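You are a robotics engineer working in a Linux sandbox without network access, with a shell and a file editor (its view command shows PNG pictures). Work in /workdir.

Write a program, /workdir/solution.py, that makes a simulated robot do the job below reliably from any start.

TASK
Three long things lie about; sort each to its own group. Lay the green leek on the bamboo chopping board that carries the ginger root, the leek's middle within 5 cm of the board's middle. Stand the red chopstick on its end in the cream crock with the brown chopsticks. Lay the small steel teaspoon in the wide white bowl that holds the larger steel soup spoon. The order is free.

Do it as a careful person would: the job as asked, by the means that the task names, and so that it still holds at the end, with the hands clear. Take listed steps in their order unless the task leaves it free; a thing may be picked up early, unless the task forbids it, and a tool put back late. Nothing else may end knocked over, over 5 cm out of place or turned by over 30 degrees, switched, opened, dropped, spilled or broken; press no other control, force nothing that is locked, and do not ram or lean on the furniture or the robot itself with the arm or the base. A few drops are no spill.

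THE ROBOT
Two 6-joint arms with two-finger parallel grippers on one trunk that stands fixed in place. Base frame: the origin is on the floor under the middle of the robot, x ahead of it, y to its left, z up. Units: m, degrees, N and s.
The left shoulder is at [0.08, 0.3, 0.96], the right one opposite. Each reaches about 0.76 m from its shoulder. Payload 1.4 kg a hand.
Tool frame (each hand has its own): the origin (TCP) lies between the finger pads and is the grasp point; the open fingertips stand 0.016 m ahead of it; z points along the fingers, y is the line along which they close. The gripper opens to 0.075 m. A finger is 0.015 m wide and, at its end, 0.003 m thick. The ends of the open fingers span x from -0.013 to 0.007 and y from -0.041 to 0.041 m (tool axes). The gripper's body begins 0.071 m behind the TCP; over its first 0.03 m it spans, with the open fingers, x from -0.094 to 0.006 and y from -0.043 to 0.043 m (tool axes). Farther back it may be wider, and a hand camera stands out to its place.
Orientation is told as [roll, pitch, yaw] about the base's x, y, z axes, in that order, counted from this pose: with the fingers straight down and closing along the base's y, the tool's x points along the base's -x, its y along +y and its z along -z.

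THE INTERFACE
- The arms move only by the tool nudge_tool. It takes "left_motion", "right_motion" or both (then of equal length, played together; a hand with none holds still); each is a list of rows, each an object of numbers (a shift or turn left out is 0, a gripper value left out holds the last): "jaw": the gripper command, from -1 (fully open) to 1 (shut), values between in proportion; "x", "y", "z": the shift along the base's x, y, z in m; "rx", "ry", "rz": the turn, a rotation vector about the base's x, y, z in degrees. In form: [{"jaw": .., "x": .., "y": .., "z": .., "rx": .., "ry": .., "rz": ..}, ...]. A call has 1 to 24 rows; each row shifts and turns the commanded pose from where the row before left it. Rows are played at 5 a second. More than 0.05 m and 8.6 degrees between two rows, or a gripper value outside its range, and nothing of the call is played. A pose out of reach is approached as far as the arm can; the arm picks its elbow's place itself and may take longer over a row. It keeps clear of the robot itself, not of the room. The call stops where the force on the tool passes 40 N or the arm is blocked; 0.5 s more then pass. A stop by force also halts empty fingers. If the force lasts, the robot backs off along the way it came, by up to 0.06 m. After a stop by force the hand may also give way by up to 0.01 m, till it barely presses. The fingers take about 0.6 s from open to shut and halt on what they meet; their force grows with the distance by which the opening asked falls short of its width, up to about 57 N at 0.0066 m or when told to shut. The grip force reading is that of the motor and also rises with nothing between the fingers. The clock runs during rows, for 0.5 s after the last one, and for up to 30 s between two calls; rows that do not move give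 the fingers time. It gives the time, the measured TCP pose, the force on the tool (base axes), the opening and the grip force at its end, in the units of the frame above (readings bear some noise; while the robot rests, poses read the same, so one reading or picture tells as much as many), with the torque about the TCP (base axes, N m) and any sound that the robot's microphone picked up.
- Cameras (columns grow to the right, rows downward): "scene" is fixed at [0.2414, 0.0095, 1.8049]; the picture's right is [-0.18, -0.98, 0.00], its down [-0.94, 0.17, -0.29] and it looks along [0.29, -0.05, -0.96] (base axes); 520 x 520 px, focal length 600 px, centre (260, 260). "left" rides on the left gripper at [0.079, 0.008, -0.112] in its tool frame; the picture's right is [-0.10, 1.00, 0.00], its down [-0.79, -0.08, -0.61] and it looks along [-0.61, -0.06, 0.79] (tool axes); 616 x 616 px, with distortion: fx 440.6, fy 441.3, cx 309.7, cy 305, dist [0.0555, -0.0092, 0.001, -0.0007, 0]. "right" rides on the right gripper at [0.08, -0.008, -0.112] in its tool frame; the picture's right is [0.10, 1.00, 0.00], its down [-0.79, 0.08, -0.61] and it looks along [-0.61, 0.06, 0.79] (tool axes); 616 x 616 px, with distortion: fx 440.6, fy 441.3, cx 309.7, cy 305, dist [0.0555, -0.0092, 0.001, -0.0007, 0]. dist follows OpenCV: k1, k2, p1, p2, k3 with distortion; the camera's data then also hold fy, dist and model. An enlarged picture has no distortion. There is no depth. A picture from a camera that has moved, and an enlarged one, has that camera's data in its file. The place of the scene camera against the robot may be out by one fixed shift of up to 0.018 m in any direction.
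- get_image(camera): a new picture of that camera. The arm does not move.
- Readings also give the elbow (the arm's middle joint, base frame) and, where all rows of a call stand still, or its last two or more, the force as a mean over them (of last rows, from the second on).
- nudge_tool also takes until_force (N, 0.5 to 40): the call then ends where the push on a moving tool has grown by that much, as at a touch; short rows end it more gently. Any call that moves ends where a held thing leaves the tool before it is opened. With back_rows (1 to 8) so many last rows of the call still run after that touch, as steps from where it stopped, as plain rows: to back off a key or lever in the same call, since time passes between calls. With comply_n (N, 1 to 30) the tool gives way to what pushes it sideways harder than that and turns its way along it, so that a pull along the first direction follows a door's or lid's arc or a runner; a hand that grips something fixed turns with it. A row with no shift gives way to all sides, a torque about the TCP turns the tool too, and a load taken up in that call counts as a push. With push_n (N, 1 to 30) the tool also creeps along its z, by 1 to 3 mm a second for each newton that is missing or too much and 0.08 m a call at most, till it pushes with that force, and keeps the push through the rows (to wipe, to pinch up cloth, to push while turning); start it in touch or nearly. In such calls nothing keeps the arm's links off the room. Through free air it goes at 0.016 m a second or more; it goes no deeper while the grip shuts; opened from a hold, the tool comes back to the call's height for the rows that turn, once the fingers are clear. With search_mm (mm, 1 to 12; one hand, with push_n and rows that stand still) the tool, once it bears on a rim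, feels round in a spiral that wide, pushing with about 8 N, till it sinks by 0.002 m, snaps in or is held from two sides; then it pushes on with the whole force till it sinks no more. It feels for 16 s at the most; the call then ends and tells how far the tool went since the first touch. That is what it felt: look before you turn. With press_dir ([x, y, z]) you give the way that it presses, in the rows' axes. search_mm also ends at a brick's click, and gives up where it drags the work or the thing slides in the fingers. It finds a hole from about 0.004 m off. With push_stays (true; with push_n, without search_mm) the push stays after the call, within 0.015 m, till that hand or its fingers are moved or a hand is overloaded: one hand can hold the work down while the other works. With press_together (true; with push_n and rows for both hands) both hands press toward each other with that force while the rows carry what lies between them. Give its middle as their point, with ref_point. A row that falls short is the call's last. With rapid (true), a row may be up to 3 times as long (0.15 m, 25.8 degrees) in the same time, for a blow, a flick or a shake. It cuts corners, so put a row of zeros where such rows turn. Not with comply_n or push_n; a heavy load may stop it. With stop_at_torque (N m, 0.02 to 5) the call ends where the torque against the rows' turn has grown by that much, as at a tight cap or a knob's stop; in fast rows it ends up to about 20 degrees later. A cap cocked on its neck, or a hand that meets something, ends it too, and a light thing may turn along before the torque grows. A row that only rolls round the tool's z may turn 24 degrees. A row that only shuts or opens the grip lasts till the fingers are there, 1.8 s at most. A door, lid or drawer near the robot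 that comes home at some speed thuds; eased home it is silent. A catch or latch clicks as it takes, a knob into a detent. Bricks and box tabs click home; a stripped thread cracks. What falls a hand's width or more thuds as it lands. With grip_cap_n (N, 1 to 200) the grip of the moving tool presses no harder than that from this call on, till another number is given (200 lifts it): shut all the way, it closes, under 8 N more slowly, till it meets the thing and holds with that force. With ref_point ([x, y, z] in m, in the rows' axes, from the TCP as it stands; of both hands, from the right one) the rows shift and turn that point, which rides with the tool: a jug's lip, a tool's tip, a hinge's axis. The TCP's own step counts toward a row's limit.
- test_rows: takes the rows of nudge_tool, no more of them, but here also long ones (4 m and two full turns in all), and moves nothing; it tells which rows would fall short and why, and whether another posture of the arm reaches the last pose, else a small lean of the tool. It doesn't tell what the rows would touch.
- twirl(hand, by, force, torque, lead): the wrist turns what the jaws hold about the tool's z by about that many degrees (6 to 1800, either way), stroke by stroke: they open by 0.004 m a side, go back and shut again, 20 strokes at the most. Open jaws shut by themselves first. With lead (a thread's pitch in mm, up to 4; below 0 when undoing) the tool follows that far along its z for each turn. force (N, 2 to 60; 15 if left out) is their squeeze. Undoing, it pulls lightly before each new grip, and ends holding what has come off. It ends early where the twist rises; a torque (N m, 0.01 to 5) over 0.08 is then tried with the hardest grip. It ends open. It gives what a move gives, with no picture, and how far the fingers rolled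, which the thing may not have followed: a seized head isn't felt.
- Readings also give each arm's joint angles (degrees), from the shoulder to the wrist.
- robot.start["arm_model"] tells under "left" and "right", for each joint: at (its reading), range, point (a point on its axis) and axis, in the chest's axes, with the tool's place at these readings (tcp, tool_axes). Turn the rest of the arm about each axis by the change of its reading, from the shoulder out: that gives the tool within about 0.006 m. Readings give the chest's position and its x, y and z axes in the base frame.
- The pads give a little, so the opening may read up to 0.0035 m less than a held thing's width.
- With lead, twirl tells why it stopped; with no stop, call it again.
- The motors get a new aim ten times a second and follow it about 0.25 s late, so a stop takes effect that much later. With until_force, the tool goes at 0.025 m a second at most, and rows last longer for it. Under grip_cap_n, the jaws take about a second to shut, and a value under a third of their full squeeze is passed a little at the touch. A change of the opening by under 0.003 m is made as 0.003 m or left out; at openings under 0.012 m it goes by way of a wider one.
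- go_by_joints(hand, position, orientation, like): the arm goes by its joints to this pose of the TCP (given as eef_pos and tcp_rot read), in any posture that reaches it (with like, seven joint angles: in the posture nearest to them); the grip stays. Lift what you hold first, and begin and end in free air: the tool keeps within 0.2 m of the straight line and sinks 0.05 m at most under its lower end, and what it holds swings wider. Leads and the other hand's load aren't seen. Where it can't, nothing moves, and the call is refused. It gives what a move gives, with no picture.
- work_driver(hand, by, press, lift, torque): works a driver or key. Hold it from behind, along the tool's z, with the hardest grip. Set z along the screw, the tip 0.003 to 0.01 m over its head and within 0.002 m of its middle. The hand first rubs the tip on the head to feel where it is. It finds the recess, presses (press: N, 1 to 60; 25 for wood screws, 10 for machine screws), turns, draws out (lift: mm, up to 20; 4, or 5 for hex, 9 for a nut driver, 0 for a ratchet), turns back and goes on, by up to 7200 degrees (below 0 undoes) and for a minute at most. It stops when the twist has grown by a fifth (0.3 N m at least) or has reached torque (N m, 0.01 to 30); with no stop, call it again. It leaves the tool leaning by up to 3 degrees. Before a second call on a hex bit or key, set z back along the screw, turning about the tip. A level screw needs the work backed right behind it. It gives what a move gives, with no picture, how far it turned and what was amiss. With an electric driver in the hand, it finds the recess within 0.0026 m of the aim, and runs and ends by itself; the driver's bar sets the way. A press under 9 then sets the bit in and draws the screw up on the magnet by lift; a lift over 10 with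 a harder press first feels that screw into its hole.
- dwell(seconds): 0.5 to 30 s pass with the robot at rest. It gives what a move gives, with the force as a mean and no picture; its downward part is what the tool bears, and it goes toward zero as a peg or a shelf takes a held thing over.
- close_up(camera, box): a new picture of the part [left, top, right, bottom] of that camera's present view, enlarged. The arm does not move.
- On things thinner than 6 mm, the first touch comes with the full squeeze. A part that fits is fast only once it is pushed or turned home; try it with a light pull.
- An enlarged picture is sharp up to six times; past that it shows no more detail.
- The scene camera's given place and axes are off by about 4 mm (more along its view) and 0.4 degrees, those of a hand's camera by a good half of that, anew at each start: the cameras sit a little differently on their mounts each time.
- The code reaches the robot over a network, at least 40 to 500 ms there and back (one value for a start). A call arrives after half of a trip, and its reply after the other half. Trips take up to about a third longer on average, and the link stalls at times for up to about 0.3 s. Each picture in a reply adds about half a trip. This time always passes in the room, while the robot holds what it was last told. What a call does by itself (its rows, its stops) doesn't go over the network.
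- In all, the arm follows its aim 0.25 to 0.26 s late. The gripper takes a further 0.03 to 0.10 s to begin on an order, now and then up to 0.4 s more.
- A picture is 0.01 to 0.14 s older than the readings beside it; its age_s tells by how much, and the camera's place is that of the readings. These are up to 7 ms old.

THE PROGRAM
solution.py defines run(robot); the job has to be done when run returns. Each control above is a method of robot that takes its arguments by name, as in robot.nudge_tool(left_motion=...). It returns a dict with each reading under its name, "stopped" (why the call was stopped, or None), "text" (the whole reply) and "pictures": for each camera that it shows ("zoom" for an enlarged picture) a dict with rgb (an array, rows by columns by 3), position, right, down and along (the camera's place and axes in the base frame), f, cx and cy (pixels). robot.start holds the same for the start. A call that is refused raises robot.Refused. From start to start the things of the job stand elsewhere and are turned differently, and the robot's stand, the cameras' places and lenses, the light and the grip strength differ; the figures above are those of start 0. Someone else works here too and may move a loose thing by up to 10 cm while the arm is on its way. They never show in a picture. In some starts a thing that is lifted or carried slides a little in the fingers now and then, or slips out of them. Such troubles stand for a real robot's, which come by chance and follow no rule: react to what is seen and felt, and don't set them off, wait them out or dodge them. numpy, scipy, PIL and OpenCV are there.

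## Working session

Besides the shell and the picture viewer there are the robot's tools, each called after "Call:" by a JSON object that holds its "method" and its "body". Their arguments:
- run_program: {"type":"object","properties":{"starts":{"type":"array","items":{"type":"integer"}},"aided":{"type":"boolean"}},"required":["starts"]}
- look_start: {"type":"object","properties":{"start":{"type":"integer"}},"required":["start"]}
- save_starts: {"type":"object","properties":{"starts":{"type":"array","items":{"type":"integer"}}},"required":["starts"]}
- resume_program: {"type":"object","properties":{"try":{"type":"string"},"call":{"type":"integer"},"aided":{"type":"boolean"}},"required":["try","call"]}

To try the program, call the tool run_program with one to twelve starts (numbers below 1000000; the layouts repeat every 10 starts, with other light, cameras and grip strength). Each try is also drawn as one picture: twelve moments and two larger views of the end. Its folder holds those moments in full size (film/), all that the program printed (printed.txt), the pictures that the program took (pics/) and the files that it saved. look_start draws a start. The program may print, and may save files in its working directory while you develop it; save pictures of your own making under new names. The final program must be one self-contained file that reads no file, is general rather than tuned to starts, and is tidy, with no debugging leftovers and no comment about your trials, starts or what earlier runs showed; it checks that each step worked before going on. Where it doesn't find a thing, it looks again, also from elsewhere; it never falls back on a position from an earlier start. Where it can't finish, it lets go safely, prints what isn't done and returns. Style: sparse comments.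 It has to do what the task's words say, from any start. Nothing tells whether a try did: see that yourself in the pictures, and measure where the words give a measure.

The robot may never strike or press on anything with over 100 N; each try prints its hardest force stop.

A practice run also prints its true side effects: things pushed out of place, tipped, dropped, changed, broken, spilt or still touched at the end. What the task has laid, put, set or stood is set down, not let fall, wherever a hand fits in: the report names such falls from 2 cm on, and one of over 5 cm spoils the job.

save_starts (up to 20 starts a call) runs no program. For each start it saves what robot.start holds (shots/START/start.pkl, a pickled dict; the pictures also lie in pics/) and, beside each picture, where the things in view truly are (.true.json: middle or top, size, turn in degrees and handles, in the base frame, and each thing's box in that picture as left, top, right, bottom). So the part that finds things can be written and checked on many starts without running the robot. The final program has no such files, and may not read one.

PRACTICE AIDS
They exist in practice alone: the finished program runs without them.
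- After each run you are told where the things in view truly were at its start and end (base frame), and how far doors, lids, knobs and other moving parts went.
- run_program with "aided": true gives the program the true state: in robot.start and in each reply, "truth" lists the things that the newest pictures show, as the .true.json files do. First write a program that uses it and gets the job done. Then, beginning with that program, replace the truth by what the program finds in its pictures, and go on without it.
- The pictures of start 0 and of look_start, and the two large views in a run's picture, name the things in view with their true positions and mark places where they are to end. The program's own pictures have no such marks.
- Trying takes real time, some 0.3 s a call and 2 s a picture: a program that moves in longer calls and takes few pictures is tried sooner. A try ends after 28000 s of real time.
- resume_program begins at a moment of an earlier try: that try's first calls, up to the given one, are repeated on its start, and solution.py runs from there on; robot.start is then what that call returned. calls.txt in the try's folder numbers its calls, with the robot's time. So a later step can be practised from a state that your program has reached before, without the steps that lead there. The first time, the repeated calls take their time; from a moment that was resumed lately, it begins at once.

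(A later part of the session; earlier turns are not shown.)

```bash
cd /workdir/dev && ls && wc -l p*.py && cat p0_base.py p1_find.py
```

```text
build.sh
cache.pkl
cache.py
cam.py
data.py
dev.sh
exp1.py
exp2.py
exp3.py
fake.py
fit0.py
harness.py
kin.py
lg.sh
loc0.py
loc_004_start0.pkl
loc_004_start3.pkl
mine.pkl
mine.py
mine2.py
old
p0_base.py
p1_find.py
p2_grain.py
p3_arm.py
p4_room.py
p5_move.py
p6_job.py
rv.py
show0.py
show1.py
show2.py
show3.py
sol.py
summ.py
t1.py
t2.py
t3.py
tcol.py
tfind.py
tfr.py
tging.py
tloc.py
tprof.py
tsp.py
  199 p0_base.py
  203 p1_find.py
   67 p2_grain.py
  107 p3_arm.py
   70 p4_room.py
  153 p5_move.py
  499 p6_job.py
 1298 total
"""Sorts three long things: the teaspoon into the bowl, the chopstick into the crock, the leek onto the board.

All places are kept in the frame of the scene camera. A hand finds its true pose in that frame by matching
the counter's grain in its own picture with the grain in the scene picture.
"""
import collections
import copy
import itertools
import math

import cv2
import numpy as np
from scipy import fft, linalg
from scipy.spatial import cKDTree
from scipy.spatial.transform import Rotation

COUNTER = 0.80
MM = 0.001
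TRIES = 8
ROUNDS = 3 * TRIES + 4


class Trouble(Exception):
    """A step did not work; the scene has to be looked at anew."""


class Moved(Trouble):
    """A thing is no longer where it was seen."""


# ---------------------------------------------------------------- poses

def turn(axis, angle):
    angle = np.asarray(angle, float)
    i, j = (axis + 1) % 3, (axis + 2) % 3
    T = np.broadcast_to(np.eye(4), angle.shape + (4, 4)).copy()
    T[..., i, i] = T[..., j, j] = np.cos(angle)
    T[..., j, i] = np.sin(angle)
    T[..., i, j] = -np.sin(angle)
    return T


def shift(x=0.0, y=0.0, z=0.0):
    v = np.stack(np.broadcast_arrays(x, y, z), -1)
    T = np.broadcast_to(np.eye(4), v.shape[:-1] + (4, 4)).copy()
    T[..., :3, 3] = v
    return T


def apply(T, points):
    return np.asarray(points, float) @ np.swapaxes(T[..., :3, :3], -1, -2) + T[..., None, :3, 3]


def nudged(T, step):
    """T after a shift and a turn about its own origin, both in base axes."""
    step = np.asarray(step, float)
    out = np.broadcast_to(T, np.broadcast_shapes(T.shape, step.shape[:-1] + (4, 4))).copy()
    spin = Rotation.from_rotvec(step[..., 3:].reshape(-1, 3)).as_matrix().reshape(step.shape[:-1] + (3, 3))
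    out[..., :3, :3] = spin @ out[..., :3, :3]
    out[..., :3, 3] += step[..., :3]
    return out


def step_between(A, B):
    spin = Rotation.from_matrix(B[:3, :3] @ A[:3, :3].T).as_rotvec()
    return np.r_[B[:3, 3] - A[:3, 3], spin]


def lying(x, y, z, heading):
    return shift(x, y, z) @ turn(2, heading)


def heading_of(T):
    return math.atan2(T[1, 0], T[0, 0])


def options(*values):
    return [v.ravel() for v in np.meshgrid(*[np.asarray(v, float) for v in values], indexing="ij")]


def norm(v):
    return np.linalg.norm(v, axis=-1)


def bearing(start, end):
    return math.atan2(end[1] - start[1], end[0] - start[0])


inverse = np.linalg.inv
DOWN = turn(1, math.pi)
CUBE = np.stack(options(*[(-1, 1)] * 3), 1)


# ---------------------------------------------------------------- pictures

def blur(image, sigma):
    return cv2.GaussianBlur(image, (0, 0), sigma)


def disc(radius):
    return cv2.getStructuringElement(cv2.MORPH_ELLIPSE, (2 * radius + 1, 2 * radius + 1))


def grow(mask, radius):
    return cv2.dilate(mask.astype(np.uint8), disc(radius)) > 0


class View:
    """A picture with its camera; `pose` has the picture's right, down and along as its axes."""

    def __init__(self, picture):
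        self.rgb = np.asarray(picture["rgb"], np.float32)
        axes = np.array([picture["right"], picture["down"], picture["along"]], float).T
        self.pose = shift(*picture["position"])
        self.pose[:3, :3] = Rotation.from_matrix(axes).as_matrix()
        self.K = np.array([[picture["f"], 0, picture["cx"] - 0.5],
                           [0, picture.get("fy", picture["f"]), picture["cy"] - 0.5], [0, 0, 1.0]])
        self.dist = np.array(picture.get("dist", np.zeros(5)), float)
        self.open = np.ones(self.rgb.shape[:2], np.uint8)

    def pixels(self, points):
        d = (np.asarray(points, float) - self.pose[:3, 3]) @ self.pose[:3, :3]
        depth = np.maximum(d[..., 2], MM)
        x, y = d[..., 0] / depth, d[..., 1] / depth
        if self.dist.any():
            k1, k2, p1, p2 = self.dist[:4]
            r2 = np.minimum(x * x + y * y, 1.5)
            gain = 1 + k1 * r2 + k2 * r2 * r2
            x, y = (x * gain + 2 * p1 * x * y + p2 * (r2 + 2 * x * x),
                    y * gain + 2 * p2 * x * y + p1 * (r2 + 2 * y * y))
        return np.stack([x * self.K[0, 0] + self.K[0, 2], y * self.K[1, 1] + self.K[1, 2]], -1)

    def sample(self, points):
        """The colours at a 2-D array of points, and which of the points are in sight."""
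        uv = np.clip(self.pixels(points), -9, 9999).astype(np.float32)
        colour = cv2.remap(self.rgb, uv, None, cv2.INTER_LINEAR, borderMode=cv2.BORDER_REPLICATE)
        return colour, cv2.remap(self.open, uv, None, cv2.INTER_NEAREST) > 0

    def hide(self, points):
        hull = cv2.convexHull(np.clip(self.pixels(points), -5000, 5000).astype(np.int32))
        cv2.fillConvexPoly(self.open, hull, 0)

    def hide_balls(self, balls):
        self.hide((balls[:, None, :3] + balls[:, None, 3:] * CUBE).reshape(-1, 3))

    def balance(self):
        """Takes out the colour cast; most of what a camera sees here is grey."""
        px = self.rgb[::4, ::4].reshape(-1, 3)
        px = px[(px.min(1) > 35) & (px.max(1) < 245)]
        gain = np.ones(3, np.float32)
        for limit in (0.3, 0.15):
            even = px * gain
            grey = px[np.ptp(even, axis=1) < limit * even.max(1)]
            if len(grey) > 200:
                gain = np.median(grey.mean(1, keepdims=True) / grey, axis=0)
        self.rgb = self.rgb * gain
        return self


class Sheet:
    """A view redrawn on a plane: rows run along the plane's x, columns along its y."""

    def __init__(self, view, plane, size, cell=MM):
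        self.plane, self.cell = plane, cell
        self.middle = np.round(np.array(size) / cell / 2)
        i, j = np.indices((2 * self.middle + 1).astype(int))
        self.points = self.place(i, j)
        self.rgb, self.seen = view.sample(self.points)

    def place(self, i, j):
        i, j = np.asarray(i, float)[..., None], np.asarray(j, float)[..., None]
        along = (i - self.middle[0]) * self.plane[:3, 0] + (j - self.middle[1]) * self.plane[:3, 1]
        return self.plane[:3, 3] + self.cell * along

    def pose(self, i, j, angle):
        return self.plane @ lying((i - self.middle[0]) * self.cell, (j - self.middle[1]) * self.cell, 0, angle)

    def grey(self):
        return np.log(self.rgb.mean(2) + 20)

    def hsv(self):
        hue, sat, val = cv2.split(cv2.cvtColor(blur(self.rgb, 0.7) / 255, cv2.COLOR_RGB2HSV))
        return (hue + 60) % 360 - 60, sat, val


def stitch(whole, tiles, zoom):
    """One sharp view out of enlarged parts, each brought to the exposure of the whole picture."""
    view = View(whole)
    view.K[:2] *= zoom
    view.K[:2, 2] += (zoom - 1) / 2
    view.rgb = cv2.resize(view.rgb, None, fx=zoom, fy=zoom, interpolation=cv2.INTER_LINEAR)
    view.open = np.ones(view.rgb.shape[:2], np.uint8)
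    for tile in map(View, tiles):
        warp = (view.K @ inverse(tile.K))[:2]
        size = view.open.shape[::-1]
        part = cv2.warpAffine(tile.rgb, warp, size, borderMode=cv2.BORDER_REPLICATE)
        inside = cv2.warpAffine(tile.open, warp, size, flags=cv2.INTER_NEAREST) > 0
        view.rgb[inside] = part[inside] * (view.rgb[inside].mean(0) / part[inside].mean(0))
    return view.balance()


# ---------------------------------------------------------------- finding things

def ramp(value, low, high):
    return np.clip((value - low) / (high - low), 0, 1).astype(np.float32)


def edges(sheet):
    """Edge directions as complex numbers of twice their angle, so that light and dark sides count alike."""
    grey = blur(sheet.grey(), 0.4)
    z = ((cv2.Sobel(grey, -1, 0, 1) + 1j * cv2.Sobel(grey, -1, 1, 0)) / 8) ** 2
    return -(blur(z.real, 1.1) + 1j * blur(z.imag, 1.1)) / (blur(np.abs(z), 1.3) + 0.02 ** 2)


def glitter(sheet):
    """Reflections in steel are finer than the counter's grain."""
    grey = sheet.grey()
    return ramp(blur(np.abs(blur(grey, 0.5) - blur(grey, 1.0)), 3), 0.006, 0.015)


def warm_grey(sheet):
    r, g, b = cv2.split(blur(sheet.rgb, 3))
    warmth = (r - b) / (g + 20)
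    return ramp(warmth, -0.04, 0.05) * ramp(warmth, 0.3, 0.2)


def red(sheet):
    r, g, b = cv2.split(blur(sheet.rgb, 0.6))
    return ramp((r - g - 0.8 * np.abs(g - b)) / (r + 20), 0.03, 0.25)


def green(sheet):
    hue, sat, _ = sheet.hsv()
    return ramp(sat, 0.2, 0.35) * ((hue > 62) & (hue < 150))


def brown(sheet):
    hue, sat, _ = sheet.hsv()
    return ramp(sat, 0.25, 0.4) * ((hue > 15) & (hue < 50))


def brown_lines(sheet):
    return cv2.morphologyEx(brown(sheet), cv2.MORPH_TOPHAT, disc(6))


def lumps(sheet):
    grey = blur(sheet.grey(), 1)
    return ramp(blur(np.maximum(blur(grey, 6) - grey, 0), 3), 0.01, 0.06) * brown(sheet)


def pale(sheet):
    _, sat, val = sheet.hsv()
    return ramp(val, 0.3, 0.55) * ramp(sat, 0.35, 0.2)


def span(low, high, step=2 * MM):
    return np.arange(low, high + step / 2, step)


def trace(corners, weight=1.0):
    """Marks along a line of complex corners: their places, weights and doubled directions."""
    run = np.r_[0, np.cumsum(np.abs(np.diff(corners)))]
    z = np.interp(span(0, run[-1]), run, corners)
    along = np.gradient(z).astype(complex)
    return np.stack([z, np.full(len(z), weight), (along / np.abs(along)) ** 2])


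def stripes(start, end, offsets, weight=1.0):
    return np.hstack([trace([start + 1j * y, end + 1j * y], weight) for y in offsets])


def mirrored(*half):
    return np.hstack([trace(half), trace(np.conj(half))])


def ring(radius, weight=1.0, x=0.0):
    return trace(x + radius * np.exp(1j * np.linspace(0, 2 * math.pi, 90)), weight)


def frame(a, b, weight=1.0):
    return trace([a + 1j * b, -a + 1j * b, -a - 1j * b, a - 1j * b, a + 1j * b], weight)


class Kind:
    """The looks of a thing. A cue is a feature and the marks where it should show; all cues have to agree."""

    def __init__(self, name, *cues, height, enough, turns=range(0, 360, 3), cell=MM):
        self.name, self.height, self.enough, self.turns, self.cell = name, COUNTER + height, enough, turns, cell
        self.cues = [(feature, np.hstack(marks)) for feature, *marks in cues]
        self.radius = max(np.abs(marks[0]).max() for _, marks in self.cues)

    def marks(self, angle, cell):
        spin = np.exp(1j * np.asarray(angle))[..., None]
        for feature, (z, weight, direction) in self.cues:
            weight = weight.real / np.maximum(weight.real, 0).sum()
            wanted = direction * spin ** 2 if feature is edges else 1 + 0j
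            yield feature, z * spin / cell, weight * np.conj(wanted), np.maximum(weight, 0)

    def scan(self, fields, count):
        """The most likely places in a whole sheet, roughly."""
        k = round(2 * MM / self.cell)
        shape = next(iter(fields.values()))[::k, ::k].shape[:2]
        size = [fft.next_fast_len(n + int(self.radius / self.cell / k) + 2) for n in shape]
        spectra = {f: fft.fft2(blur(v, 0.35 * k)[::k, ::k, :2] @ np.array([1, 1j], np.complex64), size)
                   for f, v in fields.items()}
        best, angles = np.zeros(shape), np.zeros(shape)
        for angle in np.radians(self.turns):
            score = 1.0
            for feature, z, factor, _ in self.marks(angle, k * self.cell):
                kernel = np.zeros(size, np.complex64)
                np.add.at(kernel, (-np.round(z.real).astype(int), -np.round(z.imag).astype(int)), factor)
                value = fft.ifft2(spectra[feature] * fft.fft2(kernel)).real
                score = score * np.maximum(value[:shape[0], :shape[1]], 0.01)
            angles[score > best] = angle
            best = np.maximum(best, score)
        for _ in range(count):
            i, j = np.unravel_index(best.argmax(), shape)
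            yield k * i, k * j, angles[i, j]
            best[max(i - 5, 0):i + 6, max(j - 5, 0):j + 6] = 0

    def scores(self, fields, i, j, angle, least):
        """How well the thing fits at each of these places, judged by the part that is in sight."""
        total, count = 0.0, 0.0
        for feature, z, factor, share in self.marks(angle, self.cell):
            at = np.stack([j[:, None] + z.imag, i[:, None] + z.real], -1).astype(np.float32)
            found = cv2.remap(fields[feature], at, None, cv2.INTER_LINEAR)
            value = ((found[..., 0] + 1j * found[..., 1]) * factor).real.sum(1)
            sight = np.maximum((found[..., 2] * share).sum(1), least)
            total, count = total + sight * np.log(np.maximum(value / sight, 0.01)), count + sight
        return np.exp(total / count)

    def fit(self, view, plane, size=None):
        """The best pose on a plane and its score: within `size`, or else close to the plane's own pose."""
        sheet = Sheet(view, plane, size or [2 * self.radius + 0.03] * 2, self.cell)
        seen = ~grow(~sheet.seen, 2)
        fields = {feature: feature(sheet) * seen for feature, _ in self.cues}
        fields = {f: np.dstack([v.real, v.imag, seen]).astype(np.float32) for f, v in fields.items()}
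        results = []
        for place in self.scan(fields, 8) if size else [(*sheet.middle, 0.0)]:
            for reach in (4 * MM if size else 6 * MM, 1.5 * MM, 0.4 * MM):
                steps = np.linspace(-reach, reach, 9)
                turns = steps / self.radius if len(self.turns) > 1 else np.zeros(1)
                tried = options(place[0] + steps / self.cell, place[1] + steps / self.cell, place[2] + turns)
                score = self.scores(fields, *tried, 0.85 if size else 0.25)
                if not size:
                    score = score * (1 - 4 * self.cell * np.hypot(*(tried[:2] - sheet.middle[:, None])))
                place = [v[score.argmax()] for v in tried]
            results.append((score.max(), place))
        score, place = max(results, key=lambda result: result[0])
        return sheet.pose(*place), score

    def find(self, view, plane, size=None):
        pose, score = self.fit(view, plane, size)
        return pose if score > self.enough else None


SCOOP = (0.022 + 0.003j, 0.027 + 0.0065j, 0.035 + 0.0115j, 0.042 + 0.0135j, 0.049 + 0.014j, 0.057 + 0.0125j,
         0.064 + 0.009j, 0.069 + 0.004j, 0.07)
IN_SCOOP = np.hstack([stripes(0.034, 0.06, [-0.008, -0.004, 0, 0.004, 0.008]),
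                      stripes(0.026, 0.07, [-0.021, 0.021], -0.6), stripes(0.076, 0.09, [-0.008, 0, 0.008], -0.6)])
TEASPOON = Kind(
    "teaspoon",
    (edges, mirrored(0.018 + 0.002j, 0.0023j, -0.05 + 0.0036j, -0.066 + 0.004j),
     stripes(-0.066, 0.018, [-0.009, 0.009], -0.5), stripes(-0.095, -0.074, [-0.003, 0.003], -1)),
    (edges, mirrored(*SCOOP), mirrored(*SCOOP[5:]), stripes(0.03, 0.064, [-0.019, 0.019], -0.5)),
    (glitter, IN_SCOOP), (warm_grey, IN_SCOOP), height=0.007, enough=0.5, cell=0.5 * MM)
SOUP_SPOON = Kind(
    "soup spoon",
    (edges, mirrored(0.040 + 0.0028j, 0.0035j, -0.06 + 0.005j, -0.083 + 0.0052j, -0.088 + 0.002j)),
    (edges, ring(0.0235, x=0.065)), height=0.088, enough=0.4)
CHOPSTICK = Kind(
    "red chopstick",
    (red, stripes(-0.119, 0.119, [0]), stripes(-0.119, 0.119, [-0.007, 0.007], -0.6),
     stripes(-0.136, -0.122, [0], -2), stripes(0.122, 0.136, [0], -2)), height=0.003, enough=0.5,
    turns=range(0, 360, 2))
LEEK = Kind(
    "leek",
    (green, stripes(0.0, 0.21, [-0.007, 0.007]), stripes(0.0, 0.12, [-0.016, 0.016], -1),
     stripes(0.19, 0.216, [-0.016, 0.016]), stripes(0.22, 0.24, [-0.016, 0, 0.016], -1)),
    (pale, stripes(-0.21, -0.08, [-0.004, 0.004]), stripes(-0.21, -0.08, [-0.016, 0.016], -0.2)),
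    height=0.029, enough=0.65)
BOARD = Kind(
    "chopping board",
    (brown, frame(0.164, 0.112), frame(0.155, 0.103), frame(0.13, 0.08), frame(0.171, 0.119, -1),
     frame(0.179, 0.127, -1)), height=0.018, enough=0.45)
BOWL = Kind(
    "white bowl",
    (edges, ring(0.095), ring(0.086, -0.4), ring(0.078, -0.4), ring(0.103, -0.4)),
    (pale, ring(0.09), ring(0.08), ring(0.07), ring(0.06), ring(0.102, -1)), height=0.085, enough=0.55, turns=[0])
CROCK = Kind(
    "crock",
    (edges, ring(0.0495), ring(0.0425)),
    (pale, ring(0.046), ring(0.038, -0.3)),
    (brown_lines, ring(0.035), ring(0.045), ring(0.055)), height=0.133, enough=0.27, turns=[0])
GINGER = Kind(
    "ginger root",
    (lumps, ring(0.008), ring(0.018), ring(0.026)), height=0.029, enough=0.15, turns=[0])
BROWN_STICKS = "brown chopsticks"
CHOPSTICK_END = Kind(
    "chopstick's end",
    (red, stripes(0.001, 0.11, [0]), stripes(0.0, 0.11, [-0.007, 0.007], -0.5), stripes(-0.016, -0.002, [0], -2)),
    height=0, enough=0.45, turns=range(-50, 51, 2))
```

```bash
cd /workdir/dev && cat p5_move.py
```

```text
# ---------------------------------------------------------------- moving

FRICTION = np.radians([0.22, 0.68, 0.48, 0.38, 0.36, 0.26])


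class Arm(Body):
    """Moves one arm to true poses. `read` is the pose as the robot reads it, `aim` the joint angles asked for.

    A joint stays put while its aim is within `band` of it, so the aim has to lead it by that much.
    """

    def __init__(self, robot, side):
        super().__init__(robot.start, side)
        self.robot, self.side, self.sign = robot, side, 1 if side == "left" else -1
        self.take(robot.start)
        self.start_afresh()
        self.mount = inverse(self.read) @ View(robot.start["pictures"][side]).pose
        self.home = upright(0.22, 0.55 * self.sign, 1.0, 45 * self.sign, 10)
        self.way_back = shift(z=0.05) @ self.read
        self.load = self.hold = self.taken_from = None
        self.counter = []

    @property
    def pose(self):
        return self.true(self.read)

    def take(self, reply):
        self.read = shift(*reply[self.side + "_eef_pos"])
        self.read[:3, :3] = Rotation.from_euler("xyz", reply[self.side + "_tcp_rot"], degrees=True).as_matrix()
        self.read = self.read @ DOWN
        self.width = reply[self.side + "_grip_width"]

    def start_afresh(self):
        self.aim, self.band = self.joints(self.read), np.array([-FRICTION, FRICTION])

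    def balls(self):
        hand = hand_balls(self.width)
        return np.vstack([hand, thing_balls(self.load, self.hold)]) if self.load else hand

    def limbs(self):
        """Rows of balls in the base frame that cover the upper arm, the forearm and the hand."""
        shoulder, elbow, wrist = (F[:3, 3] for F in self.frames(self.joints(self.read))[1:4])
        parts = rod(shoulder, elbow), rod(elbow, wrist), apply(self.pose, hand_balls(self.width)[:, :3])
        return [np.c_[points, np.full(len(points), radius)] for points, radius in zip(parts, (0.05, 0.05, 0.035))]

    def look(self, ground):
        """A picture from the hand, with the camera in its true place."""
        view = View(self.robot.get_image(camera=self.side)["pictures"][self.side])
        self.read = view.pose @ inverse(self.mount)
        for part in hand_outline(self.width):
            view.hide(apply(self.read, part))
        view.balance().pose = self.pose @ self.mount
        found = locate(view, self.pose, ground, np.diag([0.02] * 3 + [0.07] * 3) ** 2)
        if found:
            self.learn(self.read, *found[:2])
            self.counter.extend(found[2])
        view.pose = self.pose @ self.mount
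        return view

    def send(self, aims, jaw=None, **limits):
        """Plays a row for each aim and one more that stands still."""
        poses = self.frames(np.array([self.aim, *aims, aims[-1]]))[-1]
        steps = [step_between(a, b) * np.repeat([1, 180 / math.pi], 3) for a, b in zip(poses, poses[1:])]
        rows = [dict(zip(("x", "y", "z", "rx", "ry", "rz"), step.tolist())) for step in steps]
        if jaw is not None:
            rows[0]["jaw"] = jaw
        reply = self.robot.nudge_tool(**{self.side + "_motion": rows}, **limits)
        self.take(reply)
        self.aim = aims[-1]
        if reply["stopped"]:
            self.start_afresh()
        if self.load and self.width < EMPTY:
            name, self.load = self.load.name, None
            raise Trouble(f"the {name} slipped out of the fingers")
        if reply["stopped"]:
            raise Trouble(f"the {self.side} arm was stopped: {reply['stopped']}")

    def follow(self, path, pace, free=True):
        """Eases along the joint angles path(0..1). A move through free air also corrects the band."""
        probe = self.frames(path(np.linspace(0, 1, 21)))[-1]
        steps = np.array([step_between(a, b) for a, b in zip(probe, probe[1:])])
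        rows = 20 * max(norm(steps[:, :3]).max() / pace, norm(steps[:, 3:]).max() / min(5 * pace, 0.11))
        calls = int(rows / 19) + 1
        count = int(rows / calls) + 4
        speed = np.minimum(np.arange(count), np.arange(count)[::-1]).clip(0, 2.5) + 0.5
        for call in range(calls):
            q = path((call + np.r_[0, np.cumsum(speed)] / speed.sum()) / calls)
            leads = [self.aim - q[0]]
            for step in np.diff(q, axis=0):
                leads.append(np.clip(leads[-1] + 10 * step, *self.band))
            self.send((q + leads)[1:])
        if free:
            driven = leads[-1] == self.band
            self.band += (q[-1] - self.joints(self.read)) * (0.4 * driven + 0.4 * driven.any(0))

    def line(self, goal, pace=0.02, within=np.inf, free=True):
        for _ in range(3):
            start = self.read
            step = step_between(start, self.reading(goal))
            self.follow(lambda s: self.joints(nudged(start, s[:, None] * step)), pace, free)
            if norm(self.pose[:3, 3] - goal[:3, 3]) < within:
                return

    def touch(self, goal):
        self.line(goal, 0.006, free=False)

    def travel(self, goal, room):
        """Goes by the joints, in as high an arc as is needed to stay clear."""
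        q0, q1 = self.joints(self.read), self.joints(self.reading(goal))

        def arc(lift):
            def path(s):
                q = q0 + s[:, None] * (q1 - q0)
                q[:, 1] -= lift * (1 - (2 * s - 1) ** 4)
                return q
            return path

        lifts = np.array([0, 0.06, 0.12, 0.2, 0.3, 0.42, 0.6])
        ways = np.array([self.frames(arc(lift)(np.linspace(0, 1, 41)))[-1] for lift in lifts])
        gaps = room.gap(self.true(ways), self.balls(), grounded=0)
        least = np.minimum(gaps.min(1), min(0.03, gaps[0, 0] - 0.002, gaps[0, -1] - 0.002))
        if least.max() < min(0.004, gaps[0, 0] - 0.003):
            raise Trouble(f"no free way for the {self.side} arm")
        self.way_back = None
        self.follow(arc(lifts[np.argmax(least - 0.03 * lifts)]), 0.025 if self.load else 0.035)

    def hover(self, goal, room):
        """Travels to a pose from which the hand will go in among things, and to which it has to come back."""
        self.travel(goal, room)
        self.way_back = goal

    def withdraw(self):
        goal, self.way_back = self.way_back, None
        if goal is not None:
            self.line(goal)

    def open(self, width):
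        self.load = None
        self.send([self.aim] * 2, jaw=max(-1.0, 1 - 2 * width / WIDEST))

    def shut(self, force):
        self.send([self.aim] * 3, jaw=1.0, grip_cap_n=force)

    def merit(self, room, poses, balls, least=0.003):
        """Rates candidates, each a column of poses to pass, by free space and joint travel left."""
        slack = self.slack(poses).min(0)
        gap = np.where(slack > 0.04, Room.FAR, -np.inf)
        for row in poses:
            alive = gap > least
            gap[alive] = np.minimum(gap[alive], room.gap(row[alive], balls))
        return np.where(gap > least, 0.02 * np.tanh(gap / 0.012) + 0.04 * np.minimum(slack, 0.15), -np.inf)
```

```bash
cd /workdir/dev && cat p6_job.py
```

```text
# ---------------------------------------------------------------- the job

Handling = collections.namedtuple("Handling", "lie opening hover press force")
HANDLING = {
    TEASPOON: Handling(lie=0.007, opening=0.024, hover=0.09, press=0.005, force=30),
    CHOPSTICK: Handling(lie=0.003, opening=0.024, hover=0.07, press=0.005, force=30),
    LEEK: Handling(lie=0.0113, opening=0.04, hover=0.05, press=0.001, force=16),
}
OVER_BOWL, OVER_CROCK, OVER_BOARD = 0.08, 0.145, 0.03


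def grips(kind, alongs, flips, tilts, leans):
    """Tool poses in a thing's frame with the open fingertips down on what it lies on, and their awkwardness."""
    how = HANDLING[kind]
    along, flip, tilt, lean = options(alongs, *map(np.radians, (flips, tilts, leans)))
    G = shift(along) @ turn(2, flip) @ turn(0, lean) @ turn(1, -tilt) @ DOWN
    depth = how.lie - 0.0065 * np.abs(G[:, 2, 0]) - (how.opening / 2 + 0.002) * np.abs(G[:, 2, 1])
    G = G @ shift(z=-TIP + depth / -G[:, 2, 2])
    return G, 0.03 * tilt ** 2 + 0.05 * lean ** 2


def squared(hold):
    """A thing's pose in the hand once the fingers have centred it and lined it up."""
    side = 1 if hold[0, 0] < 0 else -1
    pitch = math.atan2(side * hold[2, 0], -side * hold[0, 0])
    return shift(hold[0, 3], 0, hold[2, 3]) @ turn(1, pitch) @ DOWN @ turn(2, 0 if side > 0 else math.pi)


def raised(poses, *heights):
    return np.stack([shift(z=h) @ poses for h in heights])


def backed(tools, height):
    """Tool poses moved up so that a thing between the fingers stays midway between them."""
    up = tools[..., 2, :3] * (1, 0, 1)
    return tools @ shift(*np.moveaxis(height * up / norm(up)[..., None] ** 2, -1, 0))


def best_first(scores, count):
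    return [k for k in np.argsort(-scores)[:count] if np.isfinite(scores[k])]


def choose(plans, complaint):
    """The best of some tuples that each begin with their merit."""
    plans = [plan for plan in plans if np.isfinite(plan[0])]
    if not plans:
        raise Trouble(complaint)
    return max(plans, key=lambda plan: plan[0])[1:]


class Job:
    def __init__(self, robot):
        self.robot = robot
        self.arms = [Arm(robot, "left"), Arm(robot, "right")]
        self.at, self.doubted = {}, {}
        self.ground = None
        self.stood = self.in_bowl = False

    # ------------------------------------------------------------ looking

    def other(self, arm):
        return self.arms[arm is self.arms[0]]

    def room(self, arm, *without):
        things = [thing_balls(kind, pose) for kind, pose in self.at.items() if kind not in without]
        return Room(things + self.other(arm).limbs())

    def supported(self, points):
        """How far inside the counter these places are, as far as the hands have seen it."""
        seen = np.array([p[:2] for arm in self.arms for p in arm.counter], np.float32)
        if len(seen) < 3:
            return np.full(len(points), np.inf)
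        hull = cv2.convexHull(seen)
        return np.array([cv2.pointPolygonTest(hull, (float(x), float(y)), True) for x, y, _ in points])

    def park(self):
        for arm in self.arms:
            arm.withdraw()
        for arm in sorted(self.arms, key=lambda a: -a.read[2, 3]):
            if norm(arm.pose[:3, 3] - arm.home[:3, 3]) > 0.05:
                arm.travel(arm.home, self.room(arm))

    @staticmethod
    def lookouts(arm):
        return [upright(x, y * arm.sign, 1.01, heading * arm.sign, 15)
                for x, y, heading in ((0.32, 0.3, -25), (0.36, 0.1, -15), (0.4, 0.35, 0))]

    def get_bearings(self):
        """Lets each hand look at the counter, so that its arm learns where it truly is."""
        for arm in self.arms:
            for pose in self.lookouts(arm):
                if len(arm.fixes) < 2:
                    arm.travel(pose, self.room(arm))
                    arm.look(self.ground)
            self.park()

    def survey(self):
        self.park()
        whole = self.robot.get_image(camera="scene")["pictures"]["scene"]
        height, width = np.shape(whole["rgb"])[:2]
        boxes = [[width * j // 3, height * i // 3, width * (j + 1) // 3, height * (i + 1) // 3]
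                 for i in range(3) for j in range(3)]
        tiles = [self.robot.close_up(camera="scene", box=box)["pictures"]["zoom"] for box in boxes]
        view = stitch(whole, tiles, 3)
        self.ground = grain(view)[1]
        self.at, self.in_bowl = {}, False
        self.note(view)

    def glance(self):
        """A quick picture from the scene camera, with the arms masked."""
        view = View(self.robot.get_image(camera="scene")["pictures"]["scene"]).balance()
        for arm in self.arms:
            for limb in arm.limbs():
                view.hide_balls(limb)
        return view

    def masked(self, view, *kinds):
        rest = copy.copy(view)
        rest.open = view.open.copy()
        for kind in set(kinds) & set(self.at):
            rest.hide_balls(thing_balls(kind, self.at[kind]))
        return rest

    def note(self, view):
        """Adds what a view shows to the things that have been found."""
        def add(kind, *masks, within=None, size=None):
            if kind in self.at or any(arm.load is kind for arm in self.arms) or within and within not in self.at:
                return
            plane = lying(0.55, 0, kind.height, 0)
            if within:
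                plane = lying(*self.at[within][:2, 3], kind.height, heading_of(self.at[within]))
            pose = kind.find(self.masked(view, *masks), plane, size or (0.7, 1.1))
            if pose is not None and (kind is not TEASPOON or self.supported([pose[:3, 3]])[0] > -0.02):
                self.at[kind] = self.rested(kind, pose, view) if kind in HANDLING else pose

        for kind in BOARD, BOWL, CROCK, LEEK, CHOPSTICK:
            add(kind)
        add(GINGER, LEEK, within=BOARD, size=(0.32, 0.22))
        add(SOUP_SPOON, within=BOWL, size=(0.2, 0.2))
        self.in_bowl = self.in_bowl or self.sees_second_spoon(view)
        if not self.in_bowl:
            add(TEASPOON, BOWL, CROCK, LEEK, CHOPSTICK)
        if CROCK in self.at:
            self.at[BROWN_STICKS] = self.at[CROCK]

    def rested(self, kind, pose, view):
        """The pose of a long thing at the height and slope that it has if it lies on the board."""
        ends = SHAPES[kind][0][:, 0]
        points = rod((ends.min(), 0, 0), (ends.max(), 0, 0))
        under = np.zeros(len(points))
        if BOARD in self.at:
            inside = np.abs(apply(inverse(self.at[BOARD]) @ pose, points)[:, :2]) - SHAPES[kind][1] * 0.6
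            under[(inside < (0.1665, 0.1145)).all(1)] = BOARD.height - COUNTER
        slopes = np.linspace(-0.25, 0.25, 101)
        heights = (under - slopes[:, None] * points[:, 0]).max(1) + MM * np.abs(slopes)
        k = heights.argmin()
        pose = lying(*pose[:2, 3], COUNTER + HANDLING[kind].lie + heights[k], heading_of(pose)) @ turn(1, -slopes[k])
        return kind.fit(view, pose)[0]

    def need(self, *kinds):
        """Looks from the hands for whichever of these the scene camera did not show."""
        for poses in zip(*map(self.lookouts, self.arms)):
            for arm, pose in zip(self.arms, poses):
                if not arm.load and any(kind not in self.at for kind in kinds):
                    arm.open(WIDEST)
                    arm.travel(pose, self.room(arm))
                    self.note(arm.look(self.ground))
                    self.park()
        missing = [kind.name for kind in kinds if kind not in self.at]
        if missing:
            raise Trouble("cannot find the " + " or the ".join(missing))

    def check(self, kind, view):
        """Makes sure that a thing is still there, unless a new survey has already settled that doubt."""
        pose, score = kind.fit(view, self.at[kind])
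        if score > 0.8 * kind.enough and norm(pose[:2, 3] - self.at[kind][:2, 3]) < 0.008:
            return pose
        before, self.doubted[kind] = self.doubted.get(kind), self.at[kind]
        if before is None or norm(before[:2, 3] - self.at[kind][:2, 3]) > 0.004:
            raise Moved(f"the {kind.name} is not where it was")
        return self.at[kind]

    # ------------------------------------------------------------ taking and letting go

    def rate_grips(self, arm, kind, tools):
        how = HANDLING[kind]
        poses = np.stack([backed(tools, height) for height in (0, how.hover, 0.03)])
        return arm.merit(self.room(arm, kind), poses, hand_balls(how.opening + 0.002), least=-0.002)

    def pick(self, arm, kind, grip):
        how = HANDLING[kind]
        arm.open(how.opening)
        arm.hover(backed(self.at[kind] @ grip, how.hover), self.room(arm))
        for height in 0.03, 0.008:
            # The hand seldom sees both ends, so it only corrects the place across the thing.
            seen = self.check(kind, arm.look(self.ground))
            self.at[kind] = seen @ shift((inverse(seen) @ self.at[kind])[0, 3])
            arm.line(backed(self.at[kind] @ grip, height), 0.015, within=0.1 * height + 0.001)
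        goal = self.at[kind] @ grip
        arm.touch(shift(z=-how.press - (how.opening / 2 - SHAPES[kind][1]) * abs(goal[2, 1])) @ goal)
        arm.shut(how.force)
        if not EMPTY < arm.width < 2 * SHAPES[kind][1] + 0.006:
            arm.open(how.opening)
            raise Trouble(f"the fingers missed the {kind.name}")
        arm.look(self.ground)
        arm.load, arm.hold, arm.taken_from = kind, squared(inverse(arm.pose) @ self.at.pop(kind)), arm.pose

    def lift(self, arm, height, toward=(0, 0)):
        """Lifts the load, slantwise if something hangs over it."""
        x, y = options(*[span(-0.04, 0.04, 0.01)] * 2)
        ways = np.stack([shift(s * x, s * y, s * height) @ arm.pose for s in np.linspace(0.2, 1, 5)])
        merit = arm.merit(self.room(arm), ways, arm.balls(), least=-0.01)
        merit = merit - 0.15 * np.hypot(x - toward[0], y - toward[1])
        goal, = choose(zip(merit, ways[-1]), f"no way to lift the {arm.load.name}")
        arm.line(goal, 0.012, within=0.008)

    def deliver(self, arm, target, put):
        """Calls put(arm), and looks anew with the load in hand if the target has been moved."""
        for _ in range(3):
            try:
                return put(arm)
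            except Moved as moved:
                print(moved)
                self.survey()
                self.need(target)
        raise Trouble(f"the {target.name} does not stay where it is")

    def set_down(self, arm, tool, press=0.0):
        arm.line(shift(z=0.012) @ tool, 0.015, within=0.002)
        arm.touch(shift(z=-press) @ tool)
        arm.open(arm.width + 0.016)

    def put_back(self):
        """Lays down what a hand still holds, at or near the place that it came from."""
        for arm in self.arms:
            if arm.load:
                arm.withdraw()
                x, y = options(*[span(-0.1, 0.1, 0.02)] * 2)
                tools = shift(x, y) @ arm.taken_from
                merit = arm.merit(self.room(arm), raised(tools, 0.008, 0.05), arm.balls(), least=-0.02)
                merit = merit - 0.15 * np.hypot(x, y) - (self.supported((tools @ arm.hold)[:, :3, 3]) < 0.02)
                tool = tools[merit.argmax()] if np.isfinite(merit).any() else arm.taken_from
                arm.hover(shift(z=0.05) @ tool, self.room(arm))
                self.set_down(arm, tool)

    # ------------------------------------------------------------ the teaspoon

    def bowl_places(self):
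        """Poses in which the teaspoon all but touches the bowl, with a free way down to them, and their merit."""
        offsets = span(-0.048, 0.048, 0.008)
        heading, pitch, x, y = options(np.radians(range(0, 360, 10)), np.radians(range(0, 33, 8)), offsets, offsets)
        poses = shift(x, y) @ turn(2, heading) @ turn(1, pitch)
        points = apply(poses, SHAPES[TEASPOON][0])
        out = norm(points[..., :2])
        rise = (np.interp(out + 0.004, *np.array(BOWL_WALL).T) + 0.003 - points[..., 2]).max(1)
        inside = (out.max(1) < 0.086) & (rise < -0.015)
        poses, rise = self.at[BOWL] @ shift(z=rise[inside]) @ poses[inside], rise[inside]
        spoon = Room([thing_balls(SOUP_SPOON, self.at[SOUP_SPOON])] if SOUP_SPOON in self.at else [])
        gap = spoon.gap(raised(poses, *span(0, 0.07, 0.01)), thing_balls(TEASPOON)[::2]).min(0)
        score = np.where(gap > 0.004, np.minimum(gap, 0.014) - 0.7 * rise, -np.inf)
        roll, k = options(np.radians([-14, 0, 14]), best_first(score, 300))
        k = k.astype(int)
        return poses[k] @ turn(0, roll), score[k] - 0.02 * roll ** 2

    def plan_bowl(self, arm, hold, places):
        poses, score = places
        tools = raised(poses @ inverse(hold), 0, OVER_BOWL, 0.025)
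        merit = arm.merit(self.room(arm, TEASPOON), tools, hand_balls(0.022)) + score
        return max(zip(merit, poses), key=lambda plan: plan[0], default=(-np.inf, None))

    def plan_teaspoon(self):
        places = self.bowl_places()
        G, awkward = grips(TEASPOON, [-0.008, -0.022], [0, 180], range(-12, 37, 12), range(-27, 28, 9))
        plans = []
        for arm in self.arms:
            merit = self.rate_grips(arm, TEASPOON, self.at[TEASPOON] @ G) - awkward
            for flipped in G[:, 0, 0] < 0, G[:, 0, 0] > 0:
                for k in best_first(np.where(flipped, merit, -np.inf), 3):
                    plans.append((merit[k] + self.plan_bowl(arm, squared(inverse(G[k])), places)[0], arm, G[k]))
        return choose(plans, "no way to take the teaspoon to the bowl")

    def lay_in_bowl(self, arm):
        goal, = choose([self.plan_bowl(arm, arm.hold, self.bowl_places())], "no room for the teaspoon in the bowl")
        tool = goal @ inverse(arm.hold)
        arm.hover(shift(z=OVER_BOWL) @ tool, self.room(arm))
        self.check(BOWL, arm.look(self.ground))
        self.set_down(arm, tool)

    def sees_second_spoon(self, view):
        """Whether the bowl shows more dark, narrow shapes than the soup spoon makes."""
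        if BOWL not in self.at or SOUP_SPOON not in self.at:
            return False
        sheet = Sheet(view, self.at[BOWL], (0.2, 0.2))
        steel = cv2.morphologyEx(blur(sheet.grey(), 0.7), cv2.MORPH_BLACKHAT, disc(5)) > 0.2
        soup = Room([thing_balls(SOUP_SPOON, self.at[SOUP_SPOON])])
        apart = soup.gap(shift(*np.moveaxis(sheet.points, -1, 0)), np.zeros((1, 4))) > 0.008
        inside = norm(sheet.points - self.at[BOWL][:3, 3]) < 0.087
        return bool(sheet.seen[inside].all() and (steel & apart & inside).sum() > 120)

    def sort_teaspoon(self):
        self.need(TEASPOON, BOWL)
        arm, grip = self.plan_teaspoon()
        self.pick(arm, TEASPOON, grip)
        self.lift(arm, HANDLING[TEASPOON].hover)
        self.deliver(arm, BOWL, self.lay_in_bowl)

    # ------------------------------------------------------------ the chopstick

    def plan_crock(self, arm, hold):
        """The best pose for the chopstick in the crock: its foot and its lean go to the arm's side."""
        crock = self.at[CROCK][:2, 3]
        swing, lean = options(np.radians([-20, -10, 0, 10]) * -arm.sign, np.radians([-6, 0, 4, 8]))
        foot = lying(*crock, COUNTER + 0.015, bearing(arm.base, crock) + swing) @ shift(-0.012)
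        poses = foot @ turn(1, -math.pi / 2 - lean) @ shift(0.12)
        room = self.room(arm, CHOPSTICK, BROWN_STICKS)
        merit = arm.merit(room, raised(poses @ inverse(hold), 0, OVER_CROCK), hand_balls(0.02), least=0.008)
        merit = merit + 0.04 * lean - 0.005 * np.abs(swing)
        return merit.max(), poses[merit.argmax()]

    def standing_grips(self, arm):
        """Grips near the chopstick's +x end with which the arm can stand it in the crock, and their merit."""
        G, awkward = grips(CHOPSTICK, [0.065, 0.08], [0], range(0, 25, 8), range(-16, 17, 8))
        merit = np.array([self.plan_crock(arm, squared(inverse(g)))[0] for g in G]) - awkward
        return G[np.isfinite(merit)], merit[np.isfinite(merit)]

    def rate_standing(self, arm, sticks, standing):
        """For each pose of the chopstick, the merit of each grip for lifting it straight up."""
        G, merit = standing
        rated = self.rate_grips(arm, CHOPSTICK, (sticks[:, None] @ G).reshape(-1, 4, 4))
        above = self.room(arm, CHOPSTICK).gap(raised(sticks, 0.012, 0.025, 0.04), thing_balls(CHOPSTICK))
        return np.where(above.min(0)[:, None] > 0.006, rated.reshape(len(sticks), len(G)) + merit, -np.inf)

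    def plan_drawing(self, standing):
        """A move along the counter that brings the chopstick to where it can be taken by one end."""
        stick = self.at[CHOPSTICK]
        along, across, swing = options(span(-0.2, 0.2, 0.02), span(-0.06, 0.06, 0.03), np.radians([-40, 0, 40]))
        goals = lying(*stick[:2, 3], CHOPSTICK.height, heading_of(stick)) @ lying(along, across, 0, swing)
        margin = self.supported(goals[:, :3, 3])
        effort = 0.02 * np.abs(along) + 0.1 * np.abs(across) + 0.01 * np.abs(swing) - 0.15 * np.minimum(margin, 0.085)
        room, balls = self.room(self.arms[0], CHOPSTICK), thing_balls(CHOPSTICK)
        free = (margin > 0.05) & (room.gap(goals, balls) > 0.012)
        score = np.full(len(goals), -np.inf)
        for arm, end in itertools.product(self.arms, (0, math.pi)):
            rated = self.rate_standing(arm, goals[free] @ turn(2, end), standing[arm])
            score[free] = np.maximum(score[free], rated.max(1, initial=-np.inf))
        G, awkward = grips(CHOPSTICK, span(-0.09, 0.09, 0.03), [0, 180], range(0, 37, 12), range(-20, 21, 10))
        awkward = awkward + 0.1 * np.abs(G[:, 0, 3])
        taking = {arm: self.rate_grips(arm, CHOPSTICK, stick @ G) - awkward for arm in self.arms}
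        for k, lift in itertools.product(best_first(score - effort, 25), (0.003, 0.07)):
            way = nudged(stick, np.linspace(0, 1, 12)[:, None] * step_between(stick, goals[k]))
            way = np.vstack([raised(stick, *span(0.003, lift, 0.008)), shift(z=lift) @ way])
            if room.gap(way, balls).min() < 0.002:
                continue
            merits = {arm: taking[arm] + self.rate_grips(arm, CHOPSTICK, goals[k] @ G) for arm in self.arms}
            arm = max(merits, key=lambda a: merits[a].max())
            if np.isfinite(merits[arm].max()):
                return arm, G[merits[arm].argmax()], goals[k], lift
        raise Trouble("no way to take the red chopstick")

    def draw_chopstick(self, standing):
        arm, grip, goal, lift = self.plan_drawing(standing)
        self.pick(arm, CHOPSTICK, grip)
        tool = goal @ grip
        arm.line(shift(z=lift) @ arm.pose, 0.01, free=False)
        arm.way_back = None
        arm.line(shift(z=lift) @ tool, 0.012, free=False)
        arm.way_back = backed(tool, HANDLING[CHOPSTICK].hover)
        arm.touch(shift(z=-0.004) @ tool)
        arm.open(HANDLING[CHOPSTICK].opening)

    def post_watcher(self, watcher):
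        """Brings the free hand's camera to where it sees the crock from the side, and takes a picture."""
        heading, distance, z = options(np.radians([40, 50, 60]) * -watcher.sign, [0.29, 0.33], [1.04, 1.08])
        posts = lying(*self.at[CROCK][:2, 3], z, heading) @ shift(-distance) @ upright(0, 0, 0, tilt=40)
        merit = watcher.merit(self.room(watcher), posts[None], hand_balls(WIDEST)) + 0.002 * np.abs(heading)
        post, = choose(zip(merit, posts), "no place to watch the crock from")
        if norm(post[:3, 3] - watcher.pose[:3, 3]) > 0.02:
            watcher.open(WIDEST)
            watcher.travel(post, self.room(watcher))
        return watcher.look(self.ground)

    def stand_in_crock(self, arm):
        watcher = self.other(arm)
        self.check(CROCK, self.post_watcher(watcher))
        complaint = "no way to stand the red chopstick in the crock"
        goal, = choose([self.plan_crock(arm, arm.hold)], complaint)
        back = 0.07 * (arm.base[:2] - goal[:2, 3]) / norm(arm.base[:2] - goal[:2, 3])
        short = shift(*back, OVER_CROCK) @ goal @ inverse(arm.hold)
        arm.hover(short, self.room(arm))
        for _ in range(2):
            view = watcher.look(self.ground)
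            self.check(CROCK, view)
            end = CHOPSTICK_END.find(view, arm.pose @ arm.hold @ shift(-0.12) @ turn(0, math.pi / 2), (0.3, 0.3))
            if end is not None:
                arm.hold = squared(inverse(arm.pose) @ end @ shift(0.12))
            goal, = choose([self.plan_crock(arm, arm.hold)], complaint)
            arm.way_back = shift(z=OVER_CROCK) @ goal @ inverse(arm.hold)
            arm.line(arm.way_back, 0.015, within=0.003)
        self.set_down(arm, goal @ inverse(arm.hold))
        arm.withdraw()
        arm.line(short)
        self.stood = self.sees_standing(watcher.look(self.ground))

    def sees_standing(self, view):
        crock = self.at[CROCK][:2, 3]
        plane = lying(*crock, CROCK.height + 0.08, bearing(view.pose[:2, 3], crock)) @ turn(1, math.pi / 2)
        return CHOPSTICK_END.find(view, plane, (0.2, 0.18)) is not None

    def sort_chopstick(self):
        self.need(CROCK)
        for watcher in self.arms:
            if CHOPSTICK not in self.at:
                self.stood = self.sees_standing(self.post_watcher(watcher))
                self.park()
                if self.stood:
                    return
        self.need(CHOPSTICK)
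        standing = {arm: self.standing_grips(arm) for arm in self.arms}
        plans = []
        for arm, end in itertools.product(self.arms, (0, math.pi)):
            stick = self.at[CHOPSTICK] @ turn(2, end)
            rated = self.rate_standing(arm, stick[None], standing[arm])[0]
            plans += [(rated[k], arm, stick, standing[arm][0][k]) for k in best_first(rated, 1)]
        if not plans:
            return self.draw_chopstick(standing)
        arm, self.at[CHOPSTICK], grip = choose(plans, "no way to take the red chopstick")
        self.post_watcher(self.other(arm))
        self.pick(arm, CHOPSTICK, grip)
        self.lift(arm, 0.04)
        self.deliver(arm, CROCK, self.stand_in_crock)

    # ------------------------------------------------------------ the leek

    def plan_board(self, arm, hold, leek):
        offsets = [-0.012, 0, 0.012]
        end, swing, roll, x, y = options([0, math.pi], np.radians(range(-20, 21, 10)), np.radians(range(-28, 29, 7)),
                                         offsets, offsets)
        poses = self.at[BOARD] @ lying(x, y, HANDLING[LEEK].lie, end + swing) @ turn(0, roll)
        tools = poses @ inverse(hold)
        balls = np.vstack([hand_balls(0.04), thing_balls(LEEK, hold)[::3]])
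        merit = arm.merit(self.room(arm, LEEK, BOARD), raised(tools, 0.002, OVER_BOARD + 0.02), balls)
        turning = 1 - poses[:, :3, 0] @ leek[:3, 0]
        merit = merit - 0.3 * np.hypot(x, y) - 0.01 * np.abs(swing) - 0.005 * turning - 0.05 * roll ** 2
        return merit.max(), poses[merit.argmax()]

    def lay_on_board(self, arm):
        goal, = choose([self.plan_board(arm, arm.hold, arm.pose @ arm.hold)], "no room for the leek on the board")
        tool = goal @ inverse(arm.hold)
        arm.hover(shift(z=OVER_BOARD) @ tool, self.room(arm))
        self.check(BOARD, self.glance())
        self.set_down(arm, tool, press=0.002)
        arm.way_back = backed(tool, OVER_BOARD + 0.02)

    def sort_leek(self):
        self.need(LEEK, BOARD)
        leek = self.at[LEEK]
        G, awkward = grips(LEEK, [-0.015, 0, 0.015], [0, 180], range(-20, 31, 10), range(-30, 31, 5))
        plans = []
        for arm in self.arms:
            merit = self.rate_grips(arm, LEEK, leek @ G) - awkward - 0.1 * np.abs(G[:, 0, 3])
            plans += [(merit[k] + self.plan_board(arm, squared(inverse(G[k])), leek)[0], arm, G[k])
                      for k in best_first(merit, 4)]
        arm, grip = choose(plans, "no way to take the leek to the board")
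        self.pick(arm, LEEK, grip)
        toward = self.at[BOARD][:2, 3] - leek[:2, 3]
        self.lift(arm, LEEK.height + OVER_BOARD - leek[2, 3], toward * min(1, 0.025 / norm(toward)))
        self.deliver(arm, BOARD, self.lay_on_board)

    # ------------------------------------------------------------ the whole

    def undone(self):
        laid = LEEK in self.at and BOARD in self.at and norm(self.at[LEEK][:2, 3] - self.at[BOARD][:2, 3]) < 0.035
        stood = self.stood and CHOPSTICK not in self.at
        tasks = {"the teaspoon is not in the bowl": (self.sort_teaspoon, self.in_bowl),
                 "the red chopstick does not stand in the crock": (self.sort_chopstick, stood),
                 "the leek does not lie in the middle of the board": (self.sort_leek, laid)}
        return {words: task for words, (task, done) in tasks.items() if not done}


def run(robot):
    job = Job(robot)
    tries = collections.Counter()
    for _ in range(ROUNDS):
        try:
            job.put_back()
            job.survey()
            waiting = {words: task for words, task in job.undone().items() if tries[words] < TRIES}
            if not waiting:
                break
            job.get_bearings()
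            words = min(waiting, key=lambda w: tries[w] // (TRIES // 2))
            tries[words] += 1
            waiting[words]()
        except (Trouble, robot.Refused) as trouble:
            print(trouble)
    for words in job.undone():
        print("Not done:", words)
```

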